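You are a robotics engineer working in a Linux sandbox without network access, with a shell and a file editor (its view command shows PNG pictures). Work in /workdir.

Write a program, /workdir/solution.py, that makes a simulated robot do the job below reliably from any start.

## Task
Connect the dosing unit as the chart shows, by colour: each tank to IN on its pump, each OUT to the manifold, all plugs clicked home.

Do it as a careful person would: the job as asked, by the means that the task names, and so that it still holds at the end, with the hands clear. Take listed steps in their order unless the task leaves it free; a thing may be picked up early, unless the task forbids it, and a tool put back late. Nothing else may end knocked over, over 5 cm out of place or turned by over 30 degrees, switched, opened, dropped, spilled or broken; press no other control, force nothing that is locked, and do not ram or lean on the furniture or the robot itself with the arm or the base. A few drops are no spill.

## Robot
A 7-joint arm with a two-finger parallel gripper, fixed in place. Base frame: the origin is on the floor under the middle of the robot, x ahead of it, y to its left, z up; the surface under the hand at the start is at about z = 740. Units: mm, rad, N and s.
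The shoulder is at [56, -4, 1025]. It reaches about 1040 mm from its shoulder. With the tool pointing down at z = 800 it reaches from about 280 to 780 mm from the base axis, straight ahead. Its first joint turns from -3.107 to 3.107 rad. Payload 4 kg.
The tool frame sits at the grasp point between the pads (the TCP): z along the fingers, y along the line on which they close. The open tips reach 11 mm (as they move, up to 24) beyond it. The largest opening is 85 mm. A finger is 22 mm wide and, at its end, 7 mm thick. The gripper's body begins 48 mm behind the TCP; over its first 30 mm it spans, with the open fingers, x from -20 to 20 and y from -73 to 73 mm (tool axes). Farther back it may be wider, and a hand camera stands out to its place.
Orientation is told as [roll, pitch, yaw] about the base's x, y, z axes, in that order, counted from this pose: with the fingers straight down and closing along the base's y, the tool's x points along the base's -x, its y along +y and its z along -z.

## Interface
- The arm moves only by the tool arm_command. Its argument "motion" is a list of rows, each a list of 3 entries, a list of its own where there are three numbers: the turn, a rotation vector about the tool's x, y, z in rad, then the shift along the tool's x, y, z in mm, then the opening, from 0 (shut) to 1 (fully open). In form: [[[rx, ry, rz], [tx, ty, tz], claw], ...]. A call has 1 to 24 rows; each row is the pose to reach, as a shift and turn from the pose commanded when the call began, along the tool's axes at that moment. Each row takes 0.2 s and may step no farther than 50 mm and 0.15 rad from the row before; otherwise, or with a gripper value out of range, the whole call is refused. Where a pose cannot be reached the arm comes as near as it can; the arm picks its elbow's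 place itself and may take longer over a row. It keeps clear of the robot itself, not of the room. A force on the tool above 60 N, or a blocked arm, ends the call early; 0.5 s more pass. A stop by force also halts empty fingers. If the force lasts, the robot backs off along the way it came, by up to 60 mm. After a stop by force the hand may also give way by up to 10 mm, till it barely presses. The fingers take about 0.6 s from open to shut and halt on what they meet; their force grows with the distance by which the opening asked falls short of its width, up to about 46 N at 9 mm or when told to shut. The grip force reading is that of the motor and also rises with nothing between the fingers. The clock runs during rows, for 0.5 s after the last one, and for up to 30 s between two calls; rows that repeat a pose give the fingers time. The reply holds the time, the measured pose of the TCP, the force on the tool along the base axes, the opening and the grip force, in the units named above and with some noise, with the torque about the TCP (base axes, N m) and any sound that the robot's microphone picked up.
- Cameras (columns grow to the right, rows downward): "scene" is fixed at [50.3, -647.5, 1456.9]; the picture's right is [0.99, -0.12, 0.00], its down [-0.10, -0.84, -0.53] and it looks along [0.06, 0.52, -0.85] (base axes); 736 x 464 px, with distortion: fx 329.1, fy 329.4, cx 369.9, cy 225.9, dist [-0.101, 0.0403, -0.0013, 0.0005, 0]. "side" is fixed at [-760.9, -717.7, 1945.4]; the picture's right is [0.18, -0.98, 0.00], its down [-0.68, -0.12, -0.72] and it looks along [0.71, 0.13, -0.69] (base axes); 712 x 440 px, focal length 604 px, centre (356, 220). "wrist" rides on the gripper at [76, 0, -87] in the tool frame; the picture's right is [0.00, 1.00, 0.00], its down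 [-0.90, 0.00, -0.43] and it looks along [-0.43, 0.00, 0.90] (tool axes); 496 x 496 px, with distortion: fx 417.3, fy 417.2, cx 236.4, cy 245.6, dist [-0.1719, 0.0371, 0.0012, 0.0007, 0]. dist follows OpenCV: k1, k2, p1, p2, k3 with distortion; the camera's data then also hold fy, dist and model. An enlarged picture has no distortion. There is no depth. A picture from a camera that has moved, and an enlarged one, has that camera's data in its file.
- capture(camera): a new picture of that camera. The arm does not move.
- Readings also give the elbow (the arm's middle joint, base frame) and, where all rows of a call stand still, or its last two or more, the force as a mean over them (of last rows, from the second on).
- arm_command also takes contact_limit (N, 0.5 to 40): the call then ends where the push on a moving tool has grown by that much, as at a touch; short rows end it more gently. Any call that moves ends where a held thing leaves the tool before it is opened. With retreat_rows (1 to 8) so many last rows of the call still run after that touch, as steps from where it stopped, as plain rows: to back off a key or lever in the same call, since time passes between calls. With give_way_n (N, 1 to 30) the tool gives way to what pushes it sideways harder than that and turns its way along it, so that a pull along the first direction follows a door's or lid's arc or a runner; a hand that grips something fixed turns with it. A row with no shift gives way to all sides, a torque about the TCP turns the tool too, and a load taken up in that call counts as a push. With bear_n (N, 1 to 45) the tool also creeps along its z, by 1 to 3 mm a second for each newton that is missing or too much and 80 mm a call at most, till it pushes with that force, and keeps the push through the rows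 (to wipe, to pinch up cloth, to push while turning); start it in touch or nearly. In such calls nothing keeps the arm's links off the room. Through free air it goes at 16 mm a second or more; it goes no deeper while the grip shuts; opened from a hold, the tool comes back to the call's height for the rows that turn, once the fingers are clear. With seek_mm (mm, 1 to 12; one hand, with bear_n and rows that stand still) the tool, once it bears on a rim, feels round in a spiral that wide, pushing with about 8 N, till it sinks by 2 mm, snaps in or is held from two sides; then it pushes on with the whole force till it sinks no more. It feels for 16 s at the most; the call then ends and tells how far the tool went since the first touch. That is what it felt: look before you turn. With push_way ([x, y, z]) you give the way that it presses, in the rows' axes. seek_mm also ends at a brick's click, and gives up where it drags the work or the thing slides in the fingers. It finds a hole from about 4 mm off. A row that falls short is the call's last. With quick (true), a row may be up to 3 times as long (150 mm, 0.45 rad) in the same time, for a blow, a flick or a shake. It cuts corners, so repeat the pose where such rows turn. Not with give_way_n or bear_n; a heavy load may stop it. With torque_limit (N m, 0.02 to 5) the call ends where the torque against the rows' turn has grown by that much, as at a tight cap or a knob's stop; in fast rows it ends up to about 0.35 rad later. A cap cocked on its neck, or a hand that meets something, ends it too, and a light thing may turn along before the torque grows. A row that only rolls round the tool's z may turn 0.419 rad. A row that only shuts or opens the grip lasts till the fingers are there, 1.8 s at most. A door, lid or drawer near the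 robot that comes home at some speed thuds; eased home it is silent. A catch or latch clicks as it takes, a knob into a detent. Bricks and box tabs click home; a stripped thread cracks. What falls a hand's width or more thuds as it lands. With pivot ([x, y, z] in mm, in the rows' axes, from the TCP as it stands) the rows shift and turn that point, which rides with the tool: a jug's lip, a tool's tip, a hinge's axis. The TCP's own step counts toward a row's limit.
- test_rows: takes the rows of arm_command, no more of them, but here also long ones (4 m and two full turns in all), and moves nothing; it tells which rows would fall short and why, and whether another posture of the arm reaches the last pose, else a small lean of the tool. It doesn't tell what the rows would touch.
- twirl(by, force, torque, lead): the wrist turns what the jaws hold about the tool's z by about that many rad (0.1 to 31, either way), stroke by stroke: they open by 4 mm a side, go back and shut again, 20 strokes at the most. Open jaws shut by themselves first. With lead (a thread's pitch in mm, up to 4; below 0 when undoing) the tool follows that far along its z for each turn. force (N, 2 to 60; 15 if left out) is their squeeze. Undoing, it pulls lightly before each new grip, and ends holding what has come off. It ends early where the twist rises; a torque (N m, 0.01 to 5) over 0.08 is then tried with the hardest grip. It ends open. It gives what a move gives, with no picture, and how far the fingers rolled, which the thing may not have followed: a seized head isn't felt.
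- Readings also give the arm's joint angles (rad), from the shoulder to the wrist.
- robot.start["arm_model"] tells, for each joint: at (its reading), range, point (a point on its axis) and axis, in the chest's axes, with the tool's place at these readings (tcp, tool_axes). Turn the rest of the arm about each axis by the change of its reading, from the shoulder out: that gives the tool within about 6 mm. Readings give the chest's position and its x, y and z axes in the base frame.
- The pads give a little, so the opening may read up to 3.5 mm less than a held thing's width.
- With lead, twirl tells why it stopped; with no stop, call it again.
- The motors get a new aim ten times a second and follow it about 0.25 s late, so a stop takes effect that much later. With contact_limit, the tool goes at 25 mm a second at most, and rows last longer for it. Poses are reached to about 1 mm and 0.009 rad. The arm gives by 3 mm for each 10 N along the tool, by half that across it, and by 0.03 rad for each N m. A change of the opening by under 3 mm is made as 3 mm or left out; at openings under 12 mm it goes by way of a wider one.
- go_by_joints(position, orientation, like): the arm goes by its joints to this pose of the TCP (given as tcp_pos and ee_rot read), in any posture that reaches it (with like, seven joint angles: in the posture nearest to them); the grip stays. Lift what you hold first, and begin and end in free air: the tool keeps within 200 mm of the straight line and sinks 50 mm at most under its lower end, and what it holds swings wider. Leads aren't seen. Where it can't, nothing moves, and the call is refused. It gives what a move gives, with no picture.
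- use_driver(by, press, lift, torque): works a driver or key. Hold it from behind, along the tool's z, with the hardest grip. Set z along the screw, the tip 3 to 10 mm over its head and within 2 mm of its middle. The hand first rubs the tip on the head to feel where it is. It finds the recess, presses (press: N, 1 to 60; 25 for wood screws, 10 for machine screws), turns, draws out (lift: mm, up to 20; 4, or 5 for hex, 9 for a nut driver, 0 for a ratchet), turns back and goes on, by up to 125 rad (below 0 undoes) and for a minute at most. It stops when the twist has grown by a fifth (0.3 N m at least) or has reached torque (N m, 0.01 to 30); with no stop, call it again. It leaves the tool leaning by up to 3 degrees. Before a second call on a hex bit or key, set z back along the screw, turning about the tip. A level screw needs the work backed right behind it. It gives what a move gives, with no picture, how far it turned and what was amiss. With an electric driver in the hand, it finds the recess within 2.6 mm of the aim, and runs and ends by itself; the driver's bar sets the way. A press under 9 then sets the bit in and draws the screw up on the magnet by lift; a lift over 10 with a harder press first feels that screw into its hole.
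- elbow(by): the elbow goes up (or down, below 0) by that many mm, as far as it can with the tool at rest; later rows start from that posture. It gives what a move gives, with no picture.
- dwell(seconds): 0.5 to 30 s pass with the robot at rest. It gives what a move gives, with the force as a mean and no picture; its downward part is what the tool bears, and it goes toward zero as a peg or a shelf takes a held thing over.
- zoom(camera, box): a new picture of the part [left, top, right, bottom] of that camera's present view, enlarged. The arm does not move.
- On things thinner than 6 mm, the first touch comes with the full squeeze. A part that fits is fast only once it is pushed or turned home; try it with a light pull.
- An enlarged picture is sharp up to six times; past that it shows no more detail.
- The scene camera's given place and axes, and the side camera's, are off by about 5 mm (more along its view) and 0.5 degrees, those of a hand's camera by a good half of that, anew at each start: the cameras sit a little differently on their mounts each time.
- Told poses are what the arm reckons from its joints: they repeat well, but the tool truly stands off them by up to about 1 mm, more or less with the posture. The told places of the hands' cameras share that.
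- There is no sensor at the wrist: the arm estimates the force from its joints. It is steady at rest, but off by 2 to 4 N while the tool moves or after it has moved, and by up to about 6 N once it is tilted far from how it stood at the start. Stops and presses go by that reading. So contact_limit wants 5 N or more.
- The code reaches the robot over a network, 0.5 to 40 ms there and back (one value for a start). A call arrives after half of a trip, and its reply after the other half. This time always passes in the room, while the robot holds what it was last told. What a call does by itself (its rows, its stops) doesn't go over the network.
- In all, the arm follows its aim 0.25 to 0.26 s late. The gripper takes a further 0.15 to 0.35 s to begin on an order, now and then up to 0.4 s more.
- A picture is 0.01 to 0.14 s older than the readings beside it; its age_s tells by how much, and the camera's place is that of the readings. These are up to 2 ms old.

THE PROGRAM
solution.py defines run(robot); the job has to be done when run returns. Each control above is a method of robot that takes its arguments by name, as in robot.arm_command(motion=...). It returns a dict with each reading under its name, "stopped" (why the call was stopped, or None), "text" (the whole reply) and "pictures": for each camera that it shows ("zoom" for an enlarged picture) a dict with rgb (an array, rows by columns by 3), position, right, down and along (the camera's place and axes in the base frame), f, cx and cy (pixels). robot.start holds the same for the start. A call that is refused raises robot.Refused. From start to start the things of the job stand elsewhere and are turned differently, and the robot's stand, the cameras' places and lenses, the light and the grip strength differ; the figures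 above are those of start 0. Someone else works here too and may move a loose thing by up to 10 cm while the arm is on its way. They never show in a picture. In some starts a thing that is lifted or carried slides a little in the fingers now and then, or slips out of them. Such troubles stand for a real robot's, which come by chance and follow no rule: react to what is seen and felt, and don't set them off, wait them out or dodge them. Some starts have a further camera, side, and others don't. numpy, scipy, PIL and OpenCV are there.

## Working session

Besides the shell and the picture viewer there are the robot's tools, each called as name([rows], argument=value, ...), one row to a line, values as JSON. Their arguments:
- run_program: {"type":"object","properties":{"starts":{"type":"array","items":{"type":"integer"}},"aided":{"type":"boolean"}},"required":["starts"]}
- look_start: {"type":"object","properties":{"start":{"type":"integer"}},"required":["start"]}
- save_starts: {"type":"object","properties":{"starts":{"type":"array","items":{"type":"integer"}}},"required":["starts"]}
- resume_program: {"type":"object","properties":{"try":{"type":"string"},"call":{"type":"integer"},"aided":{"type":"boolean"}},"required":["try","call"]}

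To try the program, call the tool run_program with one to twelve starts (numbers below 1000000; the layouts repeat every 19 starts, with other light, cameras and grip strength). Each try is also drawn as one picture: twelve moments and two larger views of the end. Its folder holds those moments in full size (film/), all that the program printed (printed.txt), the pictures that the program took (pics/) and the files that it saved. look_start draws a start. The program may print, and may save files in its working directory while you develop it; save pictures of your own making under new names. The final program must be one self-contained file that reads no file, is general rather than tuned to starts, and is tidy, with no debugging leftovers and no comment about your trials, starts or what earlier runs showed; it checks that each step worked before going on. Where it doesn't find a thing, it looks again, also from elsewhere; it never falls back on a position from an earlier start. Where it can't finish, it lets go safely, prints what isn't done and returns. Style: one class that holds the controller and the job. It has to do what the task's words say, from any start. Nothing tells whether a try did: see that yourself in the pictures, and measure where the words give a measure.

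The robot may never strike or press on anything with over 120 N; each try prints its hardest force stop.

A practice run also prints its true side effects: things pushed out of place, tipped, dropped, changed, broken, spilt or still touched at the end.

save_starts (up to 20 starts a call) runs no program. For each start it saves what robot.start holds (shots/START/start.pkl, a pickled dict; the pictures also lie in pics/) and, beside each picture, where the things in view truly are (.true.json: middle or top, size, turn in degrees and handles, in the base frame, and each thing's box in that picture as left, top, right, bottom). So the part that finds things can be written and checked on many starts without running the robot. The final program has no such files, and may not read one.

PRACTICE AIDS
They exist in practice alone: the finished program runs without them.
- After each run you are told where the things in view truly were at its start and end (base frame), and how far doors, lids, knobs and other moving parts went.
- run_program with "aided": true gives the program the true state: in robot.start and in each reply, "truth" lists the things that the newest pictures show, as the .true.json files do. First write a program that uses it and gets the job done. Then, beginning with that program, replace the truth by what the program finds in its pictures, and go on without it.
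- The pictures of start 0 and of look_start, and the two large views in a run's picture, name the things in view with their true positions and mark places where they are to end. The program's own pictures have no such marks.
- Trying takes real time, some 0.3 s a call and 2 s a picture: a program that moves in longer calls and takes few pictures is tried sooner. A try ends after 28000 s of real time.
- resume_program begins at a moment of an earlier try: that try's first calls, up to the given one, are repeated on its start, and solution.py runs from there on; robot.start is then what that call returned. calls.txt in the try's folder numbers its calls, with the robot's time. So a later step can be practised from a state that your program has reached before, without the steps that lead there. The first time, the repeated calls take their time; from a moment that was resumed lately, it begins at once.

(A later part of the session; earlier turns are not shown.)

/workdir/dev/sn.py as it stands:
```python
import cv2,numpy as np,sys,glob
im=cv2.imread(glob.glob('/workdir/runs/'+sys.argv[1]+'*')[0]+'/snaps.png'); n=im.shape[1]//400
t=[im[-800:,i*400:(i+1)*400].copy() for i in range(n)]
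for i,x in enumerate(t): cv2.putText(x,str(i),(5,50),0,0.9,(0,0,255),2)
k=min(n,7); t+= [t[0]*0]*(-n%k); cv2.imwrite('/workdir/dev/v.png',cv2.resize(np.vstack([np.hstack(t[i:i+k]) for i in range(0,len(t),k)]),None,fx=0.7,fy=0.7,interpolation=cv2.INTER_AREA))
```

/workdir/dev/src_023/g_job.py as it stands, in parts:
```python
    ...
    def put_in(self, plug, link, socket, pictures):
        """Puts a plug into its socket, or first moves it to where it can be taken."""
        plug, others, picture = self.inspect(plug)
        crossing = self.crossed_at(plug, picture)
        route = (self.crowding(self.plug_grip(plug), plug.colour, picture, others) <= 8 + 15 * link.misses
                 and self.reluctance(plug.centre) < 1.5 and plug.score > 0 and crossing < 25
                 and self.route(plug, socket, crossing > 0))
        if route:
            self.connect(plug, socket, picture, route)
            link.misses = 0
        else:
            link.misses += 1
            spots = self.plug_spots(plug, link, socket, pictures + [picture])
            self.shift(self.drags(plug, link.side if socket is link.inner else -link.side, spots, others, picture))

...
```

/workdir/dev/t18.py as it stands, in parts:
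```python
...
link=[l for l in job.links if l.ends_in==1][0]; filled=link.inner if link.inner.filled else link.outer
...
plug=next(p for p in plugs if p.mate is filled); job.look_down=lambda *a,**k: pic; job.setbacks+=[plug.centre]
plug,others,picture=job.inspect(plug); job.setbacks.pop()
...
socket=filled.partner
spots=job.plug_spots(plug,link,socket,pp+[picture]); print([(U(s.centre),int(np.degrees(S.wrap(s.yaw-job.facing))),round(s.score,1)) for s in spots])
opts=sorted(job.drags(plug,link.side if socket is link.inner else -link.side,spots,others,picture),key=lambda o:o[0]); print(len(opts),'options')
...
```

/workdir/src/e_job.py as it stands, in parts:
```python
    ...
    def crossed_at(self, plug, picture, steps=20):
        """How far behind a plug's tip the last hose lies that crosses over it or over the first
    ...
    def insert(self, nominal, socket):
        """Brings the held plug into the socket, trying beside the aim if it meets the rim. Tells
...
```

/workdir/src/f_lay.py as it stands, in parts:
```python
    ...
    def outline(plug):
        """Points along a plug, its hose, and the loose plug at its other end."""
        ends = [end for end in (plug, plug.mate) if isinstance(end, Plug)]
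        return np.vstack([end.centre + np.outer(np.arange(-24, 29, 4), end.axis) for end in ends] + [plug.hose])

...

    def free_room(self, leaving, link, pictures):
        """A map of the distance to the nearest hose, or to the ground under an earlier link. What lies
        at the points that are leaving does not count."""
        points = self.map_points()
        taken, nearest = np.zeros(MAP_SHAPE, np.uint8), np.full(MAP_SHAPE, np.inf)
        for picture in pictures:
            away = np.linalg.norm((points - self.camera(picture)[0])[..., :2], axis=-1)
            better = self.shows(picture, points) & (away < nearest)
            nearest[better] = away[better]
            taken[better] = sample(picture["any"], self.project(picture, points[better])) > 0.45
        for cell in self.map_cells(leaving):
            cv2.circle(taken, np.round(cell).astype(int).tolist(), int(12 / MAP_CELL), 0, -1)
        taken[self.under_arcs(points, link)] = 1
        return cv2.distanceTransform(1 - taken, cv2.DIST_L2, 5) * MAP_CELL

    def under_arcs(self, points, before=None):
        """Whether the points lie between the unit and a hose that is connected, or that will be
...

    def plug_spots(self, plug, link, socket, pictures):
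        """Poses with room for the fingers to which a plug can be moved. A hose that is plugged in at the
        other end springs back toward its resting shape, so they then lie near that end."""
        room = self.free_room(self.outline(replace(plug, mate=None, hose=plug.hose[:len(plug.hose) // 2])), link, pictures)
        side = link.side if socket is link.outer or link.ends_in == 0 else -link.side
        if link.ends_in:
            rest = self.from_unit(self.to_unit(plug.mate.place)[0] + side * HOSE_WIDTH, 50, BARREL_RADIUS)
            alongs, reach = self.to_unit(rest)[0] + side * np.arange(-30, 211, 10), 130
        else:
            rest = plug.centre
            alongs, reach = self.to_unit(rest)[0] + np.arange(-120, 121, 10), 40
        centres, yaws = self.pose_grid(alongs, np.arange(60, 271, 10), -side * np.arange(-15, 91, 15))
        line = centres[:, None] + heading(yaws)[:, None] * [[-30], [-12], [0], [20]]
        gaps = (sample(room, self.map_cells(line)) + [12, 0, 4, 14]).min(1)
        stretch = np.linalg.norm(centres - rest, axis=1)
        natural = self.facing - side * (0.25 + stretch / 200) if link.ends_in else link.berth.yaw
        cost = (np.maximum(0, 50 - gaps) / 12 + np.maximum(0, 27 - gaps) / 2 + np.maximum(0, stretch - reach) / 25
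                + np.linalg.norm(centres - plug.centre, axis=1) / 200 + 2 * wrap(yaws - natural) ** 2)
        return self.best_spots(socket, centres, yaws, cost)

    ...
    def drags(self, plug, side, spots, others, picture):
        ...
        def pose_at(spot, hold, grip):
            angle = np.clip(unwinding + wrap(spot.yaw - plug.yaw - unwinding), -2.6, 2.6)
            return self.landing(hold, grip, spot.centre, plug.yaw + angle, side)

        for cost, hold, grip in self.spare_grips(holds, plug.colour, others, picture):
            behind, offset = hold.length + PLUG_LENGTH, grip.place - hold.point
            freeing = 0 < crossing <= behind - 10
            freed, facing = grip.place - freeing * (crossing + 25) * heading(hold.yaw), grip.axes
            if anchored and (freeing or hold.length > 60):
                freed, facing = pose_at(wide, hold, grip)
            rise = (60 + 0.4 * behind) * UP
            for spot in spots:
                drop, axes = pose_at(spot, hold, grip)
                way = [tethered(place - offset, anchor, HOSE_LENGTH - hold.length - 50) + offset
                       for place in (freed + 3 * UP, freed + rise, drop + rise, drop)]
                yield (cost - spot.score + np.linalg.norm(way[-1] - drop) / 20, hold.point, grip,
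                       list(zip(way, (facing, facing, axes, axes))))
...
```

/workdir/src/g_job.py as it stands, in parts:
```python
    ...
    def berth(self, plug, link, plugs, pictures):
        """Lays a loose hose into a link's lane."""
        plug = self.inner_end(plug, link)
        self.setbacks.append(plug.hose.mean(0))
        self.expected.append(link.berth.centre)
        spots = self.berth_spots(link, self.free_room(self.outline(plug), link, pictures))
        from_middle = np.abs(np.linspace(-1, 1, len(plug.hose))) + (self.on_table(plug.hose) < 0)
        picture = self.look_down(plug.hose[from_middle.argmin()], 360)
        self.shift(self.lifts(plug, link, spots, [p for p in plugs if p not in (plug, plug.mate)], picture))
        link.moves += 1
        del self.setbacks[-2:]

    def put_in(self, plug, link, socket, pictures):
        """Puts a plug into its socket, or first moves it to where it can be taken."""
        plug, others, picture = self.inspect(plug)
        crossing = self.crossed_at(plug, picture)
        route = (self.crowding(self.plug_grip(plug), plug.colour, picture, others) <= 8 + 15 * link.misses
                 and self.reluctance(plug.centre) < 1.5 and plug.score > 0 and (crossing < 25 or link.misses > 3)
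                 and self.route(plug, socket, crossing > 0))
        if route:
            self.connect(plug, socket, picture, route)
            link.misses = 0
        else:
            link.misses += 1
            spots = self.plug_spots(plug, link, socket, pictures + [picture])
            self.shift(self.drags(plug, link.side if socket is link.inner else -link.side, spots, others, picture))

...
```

resume_program(try="023_start82", call=589, aided=true)

```text
start 82: the program ran to its end; ended at 1622 s after 245 calls; force stops 0; side effects: none; picture: runs/028_start82/film.png
truly, at the start (base frame, mm): blue hose middle [120.0, 406.0, 745.0]; blue hose plug middle [171.0, 524.0, 748.0], turned -43.0 degrees; blue hose plug middle [229.0, 473.0, 749.0], turned -38.0 degrees; yellow hose middle [207.0, 477.0, 744.0]; yellow hose plug middle [240.0, 602.0, 748.0], turned -35.0 degrees; yellow hose plug middle [314.0, 551.0, 748.0], turned -35.0 degrees; green hose middle [338.0, 202.0, 746.0]; green hose plug middle [373.0, 324.0, 748.0], turned -33.0 degrees; green hose plug middle [421.0, 294.0, 748.0], turned -23.0 degrees; yellow hose middle [397.0, 224.0, 744.0]; yellow hose plug middle [452.0, 348.0, 748.0], turned -44.0 degrees; yellow hose plug middle [521.0, 266.0, 748.0], turned -48.0 degrees; green hose middle [493.0, 100.0, 744.0]; green hose plug middle [546.0, 219.0, 748.0], turned -44.0 degrees; green hose plug middle [610.0, 156.0, 748.0], turned -44.0 degrees; blue hose middle [532.0, -64.0, 743.0]
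truly, at the end (base frame, mm): blue hose middle [528.0, 95.0, 744.0]; blue hose plug middle [638.0, 139.0, 748.0], turned -91.0 degrees; blue hose plug middle [660.0, 70.0, 748.0], turned -83.0 degrees; yellow hose middle [25.0, 587.0, 744.0]; yellow hose plug middle [121.0, 681.0, 748.0], turned -21.0 degrees; green hose middle [373.0, 405.0, 765.0]; green hose plug middle [342.0, 574.0, 785.0], turned -44.0 degrees; green hose plug middle [543.0, 373.0, 785.0], turned -46.0 degrees; yellow hose middle [472.0, 303.0, 768.0]; yellow hose plug middle [444.0, 472.0, 785.0], turned -44.0 degrees; yellow hose plug middle [642.0, 275.0, 785.0], turned -46.0 degrees; green hose middle [629.0, -26.0, 744.0]; green hose plug middle [744.0, 38.0, 748.0], turned -85.0 degrees; green hose plug middle [756.0, -62.0, 748.0], turned -82.0 degrees; blue hose middle [306.0, 474.0, 791.0]; blue hose plug middle [475.0, 439.0, 785.0], turned 133.0 degrees
END filled 6 steps 8
```

resume_program(try="023_start82", call=541, aided=true)

```text
start 82: the program ran to its end; ended at 1787 s after 279 calls; force stops 0; side effects: none; picture: runs/029_start82/film.png
truly, at the start (base frame, mm): blue hose middle [120.0, 406.0, 745.0]; blue hose plug middle [171.0, 524.0, 748.0], turned -43.0 degrees; blue hose plug middle [229.0, 473.0, 749.0], turned -38.0 degrees; yellow hose middle [207.0, 477.0, 744.0]; yellow hose plug middle [240.0, 602.0, 748.0], turned -35.0 degrees; yellow hose plug middle [314.0, 551.0, 748.0], turned -35.0 degrees; green hose middle [338.0, 202.0, 746.0]; green hose plug middle [373.0, 324.0, 748.0], turned -33.0 degrees; green hose plug middle [421.0, 294.0, 748.0], turned -23.0 degrees; yellow hose middle [397.0, 224.0, 744.0]; yellow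 hose plug middle [452.0, 348.0, 748.0], turned -44.0 degrees; yellow hose plug middle [521.0, 266.0, 748.0], turned -48.0 degrees; green hose middle [493.0, 100.0, 744.0]; green hose plug middle [546.0, 219.0, 748.0], turned -44.0 degrees; green hose plug middle [610.0, 156.0, 748.0], turned -44.0 degrees; blue hose middle [532.0, -64.0, 743.0]
truly, at the end (base frame, mm): blue hose middle [528.0, 95.0, 744.0]; blue hose plug middle [638.0, 139.0, 748.0], turned -91.0 degrees; blue hose plug middle [660.0, 70.0, 748.0], turned -83.0 degrees; yellow hose middle [25.0, 587.0, 744.0]; yellow hose plug middle [121.0, 681.0, 748.0], turned -21.0 degrees; green hose middle [364.0, 427.0, 774.0]; green hose plug middle [341.0, 575.0, 785.0], turned -47.0 degrees; green hose plug middle [543.0, 373.0, 785.0], turned -47.0 degrees; yellow hose middle [472.0, 302.0, 771.0]; yellow hose plug middle [444.0, 472.0, 785.0], turned -44.0 degrees; yellow hose plug middle [642.0, 274.0, 785.0], turned -46.0 degrees; green hose middle [629.0, -26.0, 744.0]; green hose plug middle [744.0, 38.0, 748.0], turned -85.0 degrees; green hose plug middle [756.0, -62.0, 748.0], turned -82.0 degrees; blue hose middle [326.0, 396.0, 765.0]; blue hose plug middle [476.0, 439.0, 785.0], turned 134.0 degrees
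END filled 5 steps 8
```

```bash
cd /workdir; for r in 028 029; do grep -vE 'snap|REFUSED|push:|2view|gap|  spots' runs/${r}_start82/log.txt | cut -c1-150; echo; done; python3 dev/sn.py 029
```

```text
    #599 survey 3p: y-156/151? y-49/95 b450/103S
    #602 inspect b[451, 104, 8]/-73°>S s0.96 crowd 189 crossed 100
#603 t1329 plug_spots b[451, 104, 8]/-73°>S s0.96 link blue IN blue tank
    #611 grip[339, 180, 25] w6 lean0 dz -0.6 width 5.1
Trying again: a hose is caught or lost: stopped in row 8: the force on the tool changed by as much as was asked; the commanded pose now lies on the ro
#613 t1364 put_down 
    #620 survey 1p: y-131/141? y-50/95 b437/105S
    #623 inspect b[440, 105, 8]/-72°>S s0.87 crowd 290 crossed 100
#624 t1379 plug_spots b[440, 105, 8]/-72°>S s0.87 link blue IN blue tank
    #630 grip[318, 183, 25] w6 lean0 dz 0.4 width 5.1
Trying again: a hose is caught or lost: stopped in row 9: the force on the tool changed by as much as was asked; the commanded pose now lies on the ro
#632 t1397 put_down 
    #639 survey 1p: y-132/141? y-49/95 b422/93S
    #642 inspect b[424, 93, 8]/-65°>S s0.82 crowd 160 crossed 90
#643 t1412 plug_spots b[424, 93, 8]/-65°>S s0.82 link blue IN blue tank
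    #649 grip[307, 194, 25] w6 lean0 dz 0.4 width 5.1
Trying again: a hose is caught or lost: stopped in row 14: the force on the tool changed by as much as was asked; the commanded pose now lies on the r
#651 t1432 put_down 
    #659 survey 1p: y-123/139? y-50/95 b412/102S
    #662 inspect b[415, 103, 8]/-74°>S s0.78 crowd 191 crossed 75
#663 t1448 plug_spots b[415, 103, 8]/-74°>S s0.78 link blue IN blue tank
    #669 grip[291, 197, 25] w6 lean0 dz -0.1 width 5.1
Trying again: a hose is caught or lost: stopped in row 17: the force on the tool changed by as much as was asked; the commanded pose now lies on the r
#671 t1468 put_down 
    #678 survey 1p: y-130/140? y-50/95 b407/49S
    #681 inspect b[383, 64, 8]/-41°>S s0.91 crowd 70 crossed 0
#682 t1482 plug_spots b[383, 64, 8]/-41°>S s0.91 link blue IN blue tank
Trying again: the fingers shut to 0.0 mm instead of 6 mm.
#691 t1500 put_down 
    #698 survey 1p: y-124/139? y-50/95 b381/62S
    #701 inspect b[361, 81, 8]/-34°>S s0.74 crowd 261 crossed 0
#702 t1515 plug_spots b[361, 81, 8]/-34°>S s0.74 link blue IN blue tank
    #710 grip[309, 173, 27] w6 lean-20 dz -0.3 width 4.0
    #722 survey 1p: y-127/140? y-50/96 b239/160S
    #725 inspect b[240, 162, 8]/37°>S s0.97 crowd 0 crossed 0
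#726 t1560 connect b[240, 162, 8]/37°>S s0.97 blue tank
    #737 grip[248, 173, 29] w16 lean32 dz -2.9 width 16.0
    #746 held d(along,top,side)=1.0 2.1 0.7 pitch 9.3 yaw -0.0 w=16.0
Not clicked home: yellow tank, yellow IN, blue OUT, blue manifold, green OUT, green manifold.

    #554 survey 4p: y-159/148 y-49/96 b80/171 b138/115 b696/110 b761/144 g843/108 g922/170
#555 t1268 berth b[81, 171, 8]/72°>138 s0.97 link blue IN
    to b[122, 95, 8]/24° s-0.30
    #564 grip[246, 270, 25] w6 lean0 dz -0.3 width 5.1
    #588 survey 4p: y-159/148 y-49/96 b103/105 b160/88 b696/111 b762/143 g843/108 g923/170
    #593 inspect b[160, 88, 8]/12°>103 s0.98 crowd 0 crossed 0
#594 t1386 connect b[160, 88, 8]/12°>103 s0.98 blue IN
    #605 grip[163, 102, 27] w16 lean32 dz -0.5 width 16.0
    #612 held d(along,top,side)=0.8 1.3 0.7 pitch 5.3 yaw -0.2 w=16.0
    #631 survey 1p: y-122/138? y-49/96 b225/91S
    #634 inspect b[225, 91, 8]/42°>S s0.99 crowd 256 crossed 105
#635 t1451 plug_spots b[225, 91, 8]/42°>S s0.99 link blue IN blue tank
    #643 grip[306, 184, 25] w6 lean0 dz -0.3 width 4.5
    #655 survey 1p: y-132/141? y-50/96 b232/90S
    #658 inspect b[232, 90, 8]/38°>S s0.99 crowd 117 crossed 105
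#659 t1524 plug_spots b[232, 90, 8]/38°>S s0.99 link blue IN blue tank
    #667 grip[309, 199, 25] w6 lean0 dz -0.6 width 4.8
    #679 survey 1p: y-133/141? y-49/96 b262/73S
    #682 inspect b[261, 73, 8]/21°>S s0.99 crowd 0 crossed 130
#683 t1596 plug_spots b[261, 73, 8]/21°>S s0.99 link blue IN blue tank
    #691 grip[304, 183, 25] w6 lean0 dz 0.4 width 4.8
    #703 survey 1p: y-132/141? y-49/96 b251/82S
    #706 inspect b[250, 82, 8]/28°>S s0.99 crowd 0 crossed 120
#707 t1672 plug_spots b[250, 82, 8]/28°>S s0.99 link blue IN blue tank
    #715 grip[318, 213, 25] w6 lean0 dz 0.1 width 4.8
    #727 survey 1p: y-132/142? y-49/96 b255/62S
    #730 inspect b[255, 62, 8]/20°>S s0.96 crowd 0 crossed 135
#731 t1745 connect b[255, 62, 8]/20°>S s0.96 blue tank
    #741 grip[260, 76, 27] w16 lean32 dz -1.1 width 16.0
Trying again: a move fell short: None.
#746 t1770 put_down 
Not clicked home: yellow tank, yellow IN, blue tank, blue OUT, blue manifold, green OUT, green manifold.
```

View /workdir/dev/v.png

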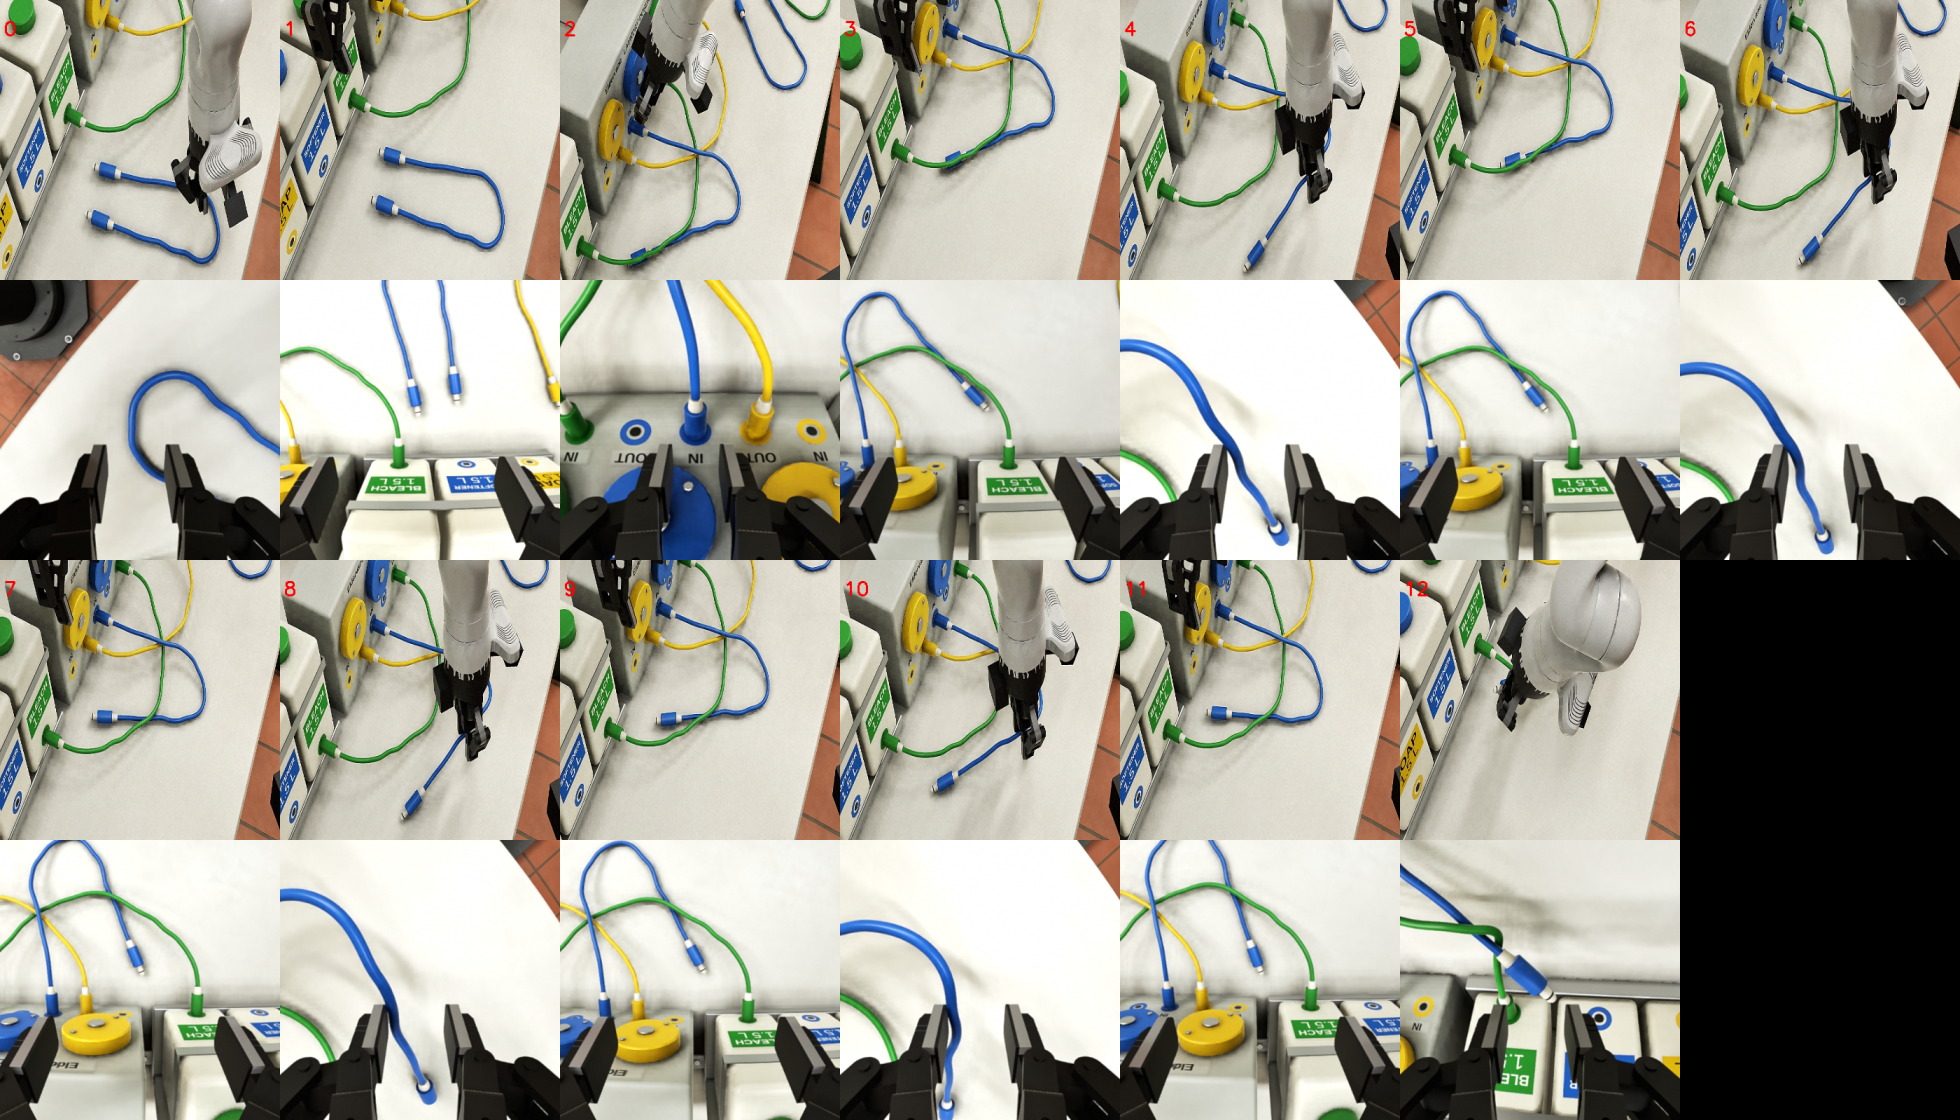

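```bash
cd /workdir
python3 - <<'E'
import sys; sys.path.insert(0,'/workdir/dev'); from ed import *
sub(G,'''plug.score > 0 and (crossing < 25 or link.misses > 3)
''','''plug.score > 0 and crossing < 25
''')
sub(G,'''            spots = self.plug_spots(plug, link, socket, pictures + [picture])
''','''            springy = link.ends_in > 0 and (crossing >= 25 or link.misses % 3 == 0)
            spots = self.plug_spots(plug, link, socket, pictures + [picture], springy)
''')
sub(F,'''    def free_room(self, leaving, link, pictures):
        """A map of the distance to the nearest hose, or to the ground under an earlier link. What lies
        at the points that are leaving does not count."""''','''    def free_room(self, leaving, pictures, link=None):
        """A map of the distance to the nearest hose, or to the ground under those that come before a given
        link. What lies at the points that are leaving does not count."""''')
sub(F,'''        taken[self.under_arcs(points, link)] = 1
''','''        if link:
            taken[self.under_arcs(points, link)] = 1
''')
sub(G,'self.free_room(self.outline(plug), link, pictures)','self.free_room(self.outline(plug), pictures, link)')
sub(F,'''    def plug_spots(self, plug, link, socket, pictures):
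        """Poses with room for the fingers to which a plug can be moved. A hose that is plugged in at the
        other end springs back toward its resting shape, so they then lie near that end."""
        room = self.free_room(self.outline(replace(plug, mate=None, hose=plug.hose[:len(plug.hose) // 2])), link, pictures)
''','''    def plug_spots(self, plug, link, socket, pictures, springy):
        """Poses with room for the fingers to which a plug can be moved. A hose that is plugged in at the
        other end springs back toward its resting shape, so they then lie near that end; for a springy
        one so near that it is laid over the connected hoses."""
        leaving = self.outline(replace(plug, mate=None, hose=plug.hose[:len(plug.hose) // 2]))
        room = self.free_room(leaving, pictures, None if springy else link)
''')
sub(F,'''side * np.arange(-30, 211, 10), 130
''','''side * np.arange(-30, 211, 10), 45 if springy else 130
''')
sub(F,'''            if anchored and (freeing or hold.length > 60):''','''            if anchored and freeing:''')
s=open('/workdir/dev/t18.py').read().replace("pp+[picture]); print","pp+[picture],job.crossed_at(plug,picture)>=25); print"); open('/workdir/dev/t18.py','w').write(s)
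E
(python3 dev/t18.py 023_start78 558 555 | head -5;  python3 dev/t18.py 029_start82 634 631 | head -5;  python3 dev/t18.py 029_start82 682 679 | head -5) 2>&1 | grep -v Broken
```

```text
plug [237, 88, 8] crossed 105.0 bend 143.01026566465384
[([262, 60, 8], 15, np.float64(-0.2)), ([282, 80, 8], 29, np.float64(-0.3)), ([252, 60, 8], 45, np.float64(-0.5)), ([292, 70, 8], 0, np.float64(-0.5)), ([282, 90, 8], 59, np.float64(-1.0))]
125 options
3.6 [309, 182, 4] [255, 233, 28]85 [255, 233, 143]85 [293, 175, 143]14 [293, 175, 25]14
3.7 [311, 186, 4] [260, 234, 28]85 [260, 234, 145]85 [294, 180, 145]14 [294, 180, 25]14
Exception ignored on flushing sys.stdout:
Traceback (most recent call last):
  File "/workdir/dev/t18.py", line 4, in <module>
    run=glob.glob('/workdir/runs/'+sys.argv[1]+'*')[0]; call=int(sys.argv[2]); job,_=load(run,call); bc=bycall(run)
                                                                                     ~~~~^^^^^^^^^^
  File "/workdir/dev/off.py", line 20, in load
    st['pictures']['wrist']=loadpic(run+'/pics/000_wrist.png')
                            ~~~~~~~^^^^^^^^^^^^^^^^^^^^^^^^^^^
  File "/workdir/dev/off.py", line 11, in loadpic
    d=json.load(open(f[:-4]+'.json')); d={k:(np.array(v) if isinstance(v,list) else v) for k,v in d.items()}
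                ~~~~^^^^^^^^^^^^^^^^
FileNotFoundError: [Errno 2] No such file or directory: '/workdir/runs/029_start82/pics/000_wrist.json'
Traceback (most recent call last):
  File "/workdir/dev/t18.py", line 4, in <module>
    run=glob.glob('/workdir/runs/'+sys.argv[1]+'*')[0]; call=int(sys.argv[2]); job,_=load(run,call); bc=bycall(run)
                                                                                     ~~~~^^^^^^^^^^
  File "/workdir/dev/off.py", line 20, in load
    st['pictures']['wrist']=loadpic(run+'/pics/000_wrist.png')
                            ~~~~~~~^^^^^^^^^^^^^^^^^^^^^^^^^^^
  File "/workdir/dev/off.py", line 11, in loadpic
    d=json.load(open(f[:-4]+'.json')); d={k:(np.array(v) if isinstance(v,list) else v) for k,v in d.items()}
                ~~~~^^^^^^^^^^^^^^^^
FileNotFoundError: [Errno 2] No such file or directory: '/workdir/runs/029_start82/pics/000_wrist.json'
```

```bash
cd /workdir && wc -l src/*.py && cat src/a_head.py
```

```text
   203 src/a_head.py
   384 src/b_arm.py
   276 src/c_unit.py
   336 src/d_see.py
   270 src/e_job.py
   236 src/f_lay.py
   172 src/g_job.py
     4 src/z_run.py
  1881 total
"""Connects the six hoses of the dosing unit, by colour: tank to IN, OUT to the manifold.

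All seeing is done with the wrist camera. Lengths are in mm, angles in rad, points in the base
frame. "Unit coordinates" are (along the row of sockets, out from their face, up from the bench).
"""
import heapq
from contextlib import suppress
from dataclasses import dataclass, replace

import cv2
import numpy as np
from scipy.ndimage import map_coordinates
from scipy.optimize import least_squares
from scipy.spatial.distance import cdist
from scipy.spatial.transform import Rotation

UP = np.array([0.0, 0.0, 1.0])
DOWN_POSE = np.diag([-1.0, 1.0, -1.0])
FULL_OPENING = 85.0
SWIVELS = np.radians(np.arange(-60.0, 61.0, 5.0))
STAND_POLE = np.array([-58.0, 165.0])
# The range of joints 2 to 4 within which the arm is drawn in and high.
RAISED_ARM = ([0.15, -0.5, 0.6], [0.6, 0.5, 1.4])
# How the arm yields: its joints (rad per N mm), the tool along its axes (mm per N) and about them.
JOINT_GIVE, TOOL_GIVE, TWIST_GIVE = 1e-6, (0.2, 0.2, 0.3), 2.5e-5

COLOURS = ("yellow", "blue", "green")
HUES = np.array([53.0, 215.0, 122.0], np.float32)
HUE_WIDTHS = np.array([20.0, 28.0, 40.0], np.float32)
SATURATIONS = np.array([0.82, 0.75, 0.68], np.float32)

ROLES = ("tank", "IN", "OUT", "manifold")
BENCH_GUESS = 740.0
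# How far the bench reaches out from the unit's face, and beyond its last sockets.
BENCH_DEPTH, BENCH_BEYOND = 345.0, 300.0
SOCKET_HEIGHT = 45.0
RING_RADII = (7.2, 12.2)

# A plug is a coloured barrel with a nipple ahead of it and a white collar behind it.
BARREL_RADIUS, BARREL_HALF = 8.0, 14.0
NIPPLE_LENGTH, COLLAR_LENGTH, COLLAR_RADIUS = 14.0, 10.0, 5.4
PLUG_LENGTH = NIPPLE_LENGTH + 2 * BARREL_HALF + COLLAR_LENGTH
HOSE_RADIUS, HOSE_LENGTH = 3.0, 402.0
# A hose rests in a U of this width, up to so much wider once laid; held by its middle, it hangs this far.
HOSE_WIDTH, SPLAY, HANGING_LENGTH = 90.0, 1.3, 225.0
TRACE_STEP = 5.0

# A plug is taken with the hand leaning, so that the hand later stays clear of the unit. The
# fingers' lowest corner then lies behind and under the barrel's middle.
LEAN, GRIP_BACK, GRIP_LOW = np.radians(32.0), 11.0, 7.3
FINGER_HALF, FINGER_THICKNESS = 11.0, 7.0
BARREL_OPENING, HOSE_OPENING, RELEASE_OPENING = 23.0, 16.0, 32.0
CARRY_HEIGHT, APPROACH_HEIGHT = 82.0, 75.0
PUSH_FORCES, SEAT_TOLERANCE = (10, 15, 20, 25, 30, 35, 40, 45), 2.8
ROCKING = np.array([0.04, 0.0, 0.02])

# Hoses wait in slanting lanes on the bench: where the first begins, their width and their slant.
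FIRST_LANE, LANE_WIDTH, LANE_SLANT = 50.0, 176.0, 0.5
MOST_STEPS, MOST_FAILURES = 90, 7

# The map of the bench, in unit coordinates: its corner, its size in cells, and a cell's width.
MAP_CORNER, MAP_SHAPE, MAP_CELL = np.array([-300.0, 0.0]), (250, 660), 2.0


class Trouble(Exception):
    """A step did not work out; the job can go on from a fresh look."""


@dataclass(eq=False)
class Socket:
    colour: int
    role: str
    place: np.ndarray
    filled: bool = False
    home: bool = False
    presses: int = 0
    partner: "Socket" = None

    def __str__(self):
        return f"{COLOURS[self.colour]} {self.role}"


@dataclass(eq=False)
class Plug:
    colour: int
    centre: np.ndarray
    axis: np.ndarray
    score: float = 0.0
    hose: np.ndarray = None
    covered: np.ndarray = None
    mate: object = None

    @property
    def yaw(self):
        return np.arctan2(self.axis[1], self.axis[0])

    @property
    def tail(self):
        return self.centre - (BARREL_HALF + COLLAR_LENGTH) * self.axis


@dataclass(eq=False)
class Link:
    """Two sockets to be joined, the side of the unit that they lie toward (-1 or 1), the bounds of
    their hose's lane, and the pose in which its inner plug waits there."""
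    inner: Socket
    outer: Socket
    side: float
    lane: tuple
    berth: Plug
    moves: int = 0
    misses: int = 0

    @property
    def ends_in(self):
        return self.inner.filled + self.outer.filled


@dataclass(eq=False)
class Hold:
    """A place to hold a hose or its plug, so far along the hose behind the plug's collar."""
    point: np.ndarray
    yaw: float
    length: float
    width: float
    drawback: float


@dataclass(eq=False)
class Grip:
    place: np.ndarray
    axes: np.ndarray
    opening: float
    width: float


def unit(v):
    return v / np.maximum(np.linalg.norm(v, axis=-1, keepdims=True), 1e-9)


def wrap(angle):
    return (angle + np.pi) % (2 * np.pi) - np.pi


def heading(yaw, pitch=0.0):
    return np.stack([np.cos(yaw) * np.cos(pitch), np.sin(yaw) * np.cos(pitch),
                     np.sin(pitch) + 0 * yaw], -1)


def turn(axis, angle):
    """Rotation matrices about x, y or z (axis 0, 1 or 2)."""
    angle = np.asarray(angle, float)
    i, j = (axis + 1) % 3, (axis + 2) % 3
    m = np.zeros(angle.shape + (3, 3))
    m[..., axis, axis] = 1
    m[..., i, i] = m[..., j, j] = np.cos(angle)
    m[..., j, i] = np.sin(angle)
    m[..., i, j] = -np.sin(angle)
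    return m


def hand_axes(yaw, lean):
    """Tool axes with the fingers leaning from straight down toward yaw, the camera behind."""
    return turn(2, yaw) @ turn(1, -lean) @ DOWN_POSE


def resting_hose(lengths, side):
    """Points of a hose in its resting shape, so far along it from its first plug, and its heading
    there toward that plug. The plug lies at the origin along x, the other on its right for side 1."""
    radius = HOSE_WIDTH / 2
    leg = (HOSE_LENGTH - np.pi * radius) / 2
    angles = np.clip((lengths - leg) / radius, 0, np.pi)
    back = np.minimum(np.minimum(lengths, HOSE_LENGTH - lengths), leg) + radius * np.sin(angles)
    return (np.column_stack([-back - BARREL_HALF - COLLAR_LENGTH, side * radius * (np.cos(angles) - 1), 0 * back]),
            side * angles)


def bend(points):
    """The angle by which a line of points turns to the left from its start to its end."""
    legs = np.diff(points, axis=0)
    return wrap(np.diff(np.arctan2(legs[:, 1], legs[:, 0]))).sum()


def loop_at(hose):
    """How far behind its first plug's tip a traced hose crosses itself; 0 if it does not."""
    plugs = np.arange(TRACE_STEP, PLUG_LENGTH, TRACE_STEP)[:, None]
    line = np.vstack([hose[0] + plugs[::-1] * unit(hose[0] - hose[2]), hose,
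                      hose[-1] + plugs * unit(hose[-1] - hose[-3])])
    return TRACE_STEP * (np.flatnonzero(np.triu(cdist(line, line) < 2 * HOSE_RADIUS, 20).any(1)).max(initial=-1) + 1)


def tethered(point, anchor, length):
    """The point, brought in toward the anchor as far as a hose of this length demands."""
    rise = min(point[2] - anchor[2], 0.85 * length)
    flat = (point - anchor) * [1, 1, 0]
    return anchor + rise * UP + unit(flat) * min(np.linalg.norm(flat), np.sqrt(length ** 2 - rise ** 2))


def sample(image, pixels):
    """Values of a one-channel image at (column, row) places; 0 outside it."""
    return map_coordinates(image, [pixels[..., 1], pixels[..., 0]], order=1)
```

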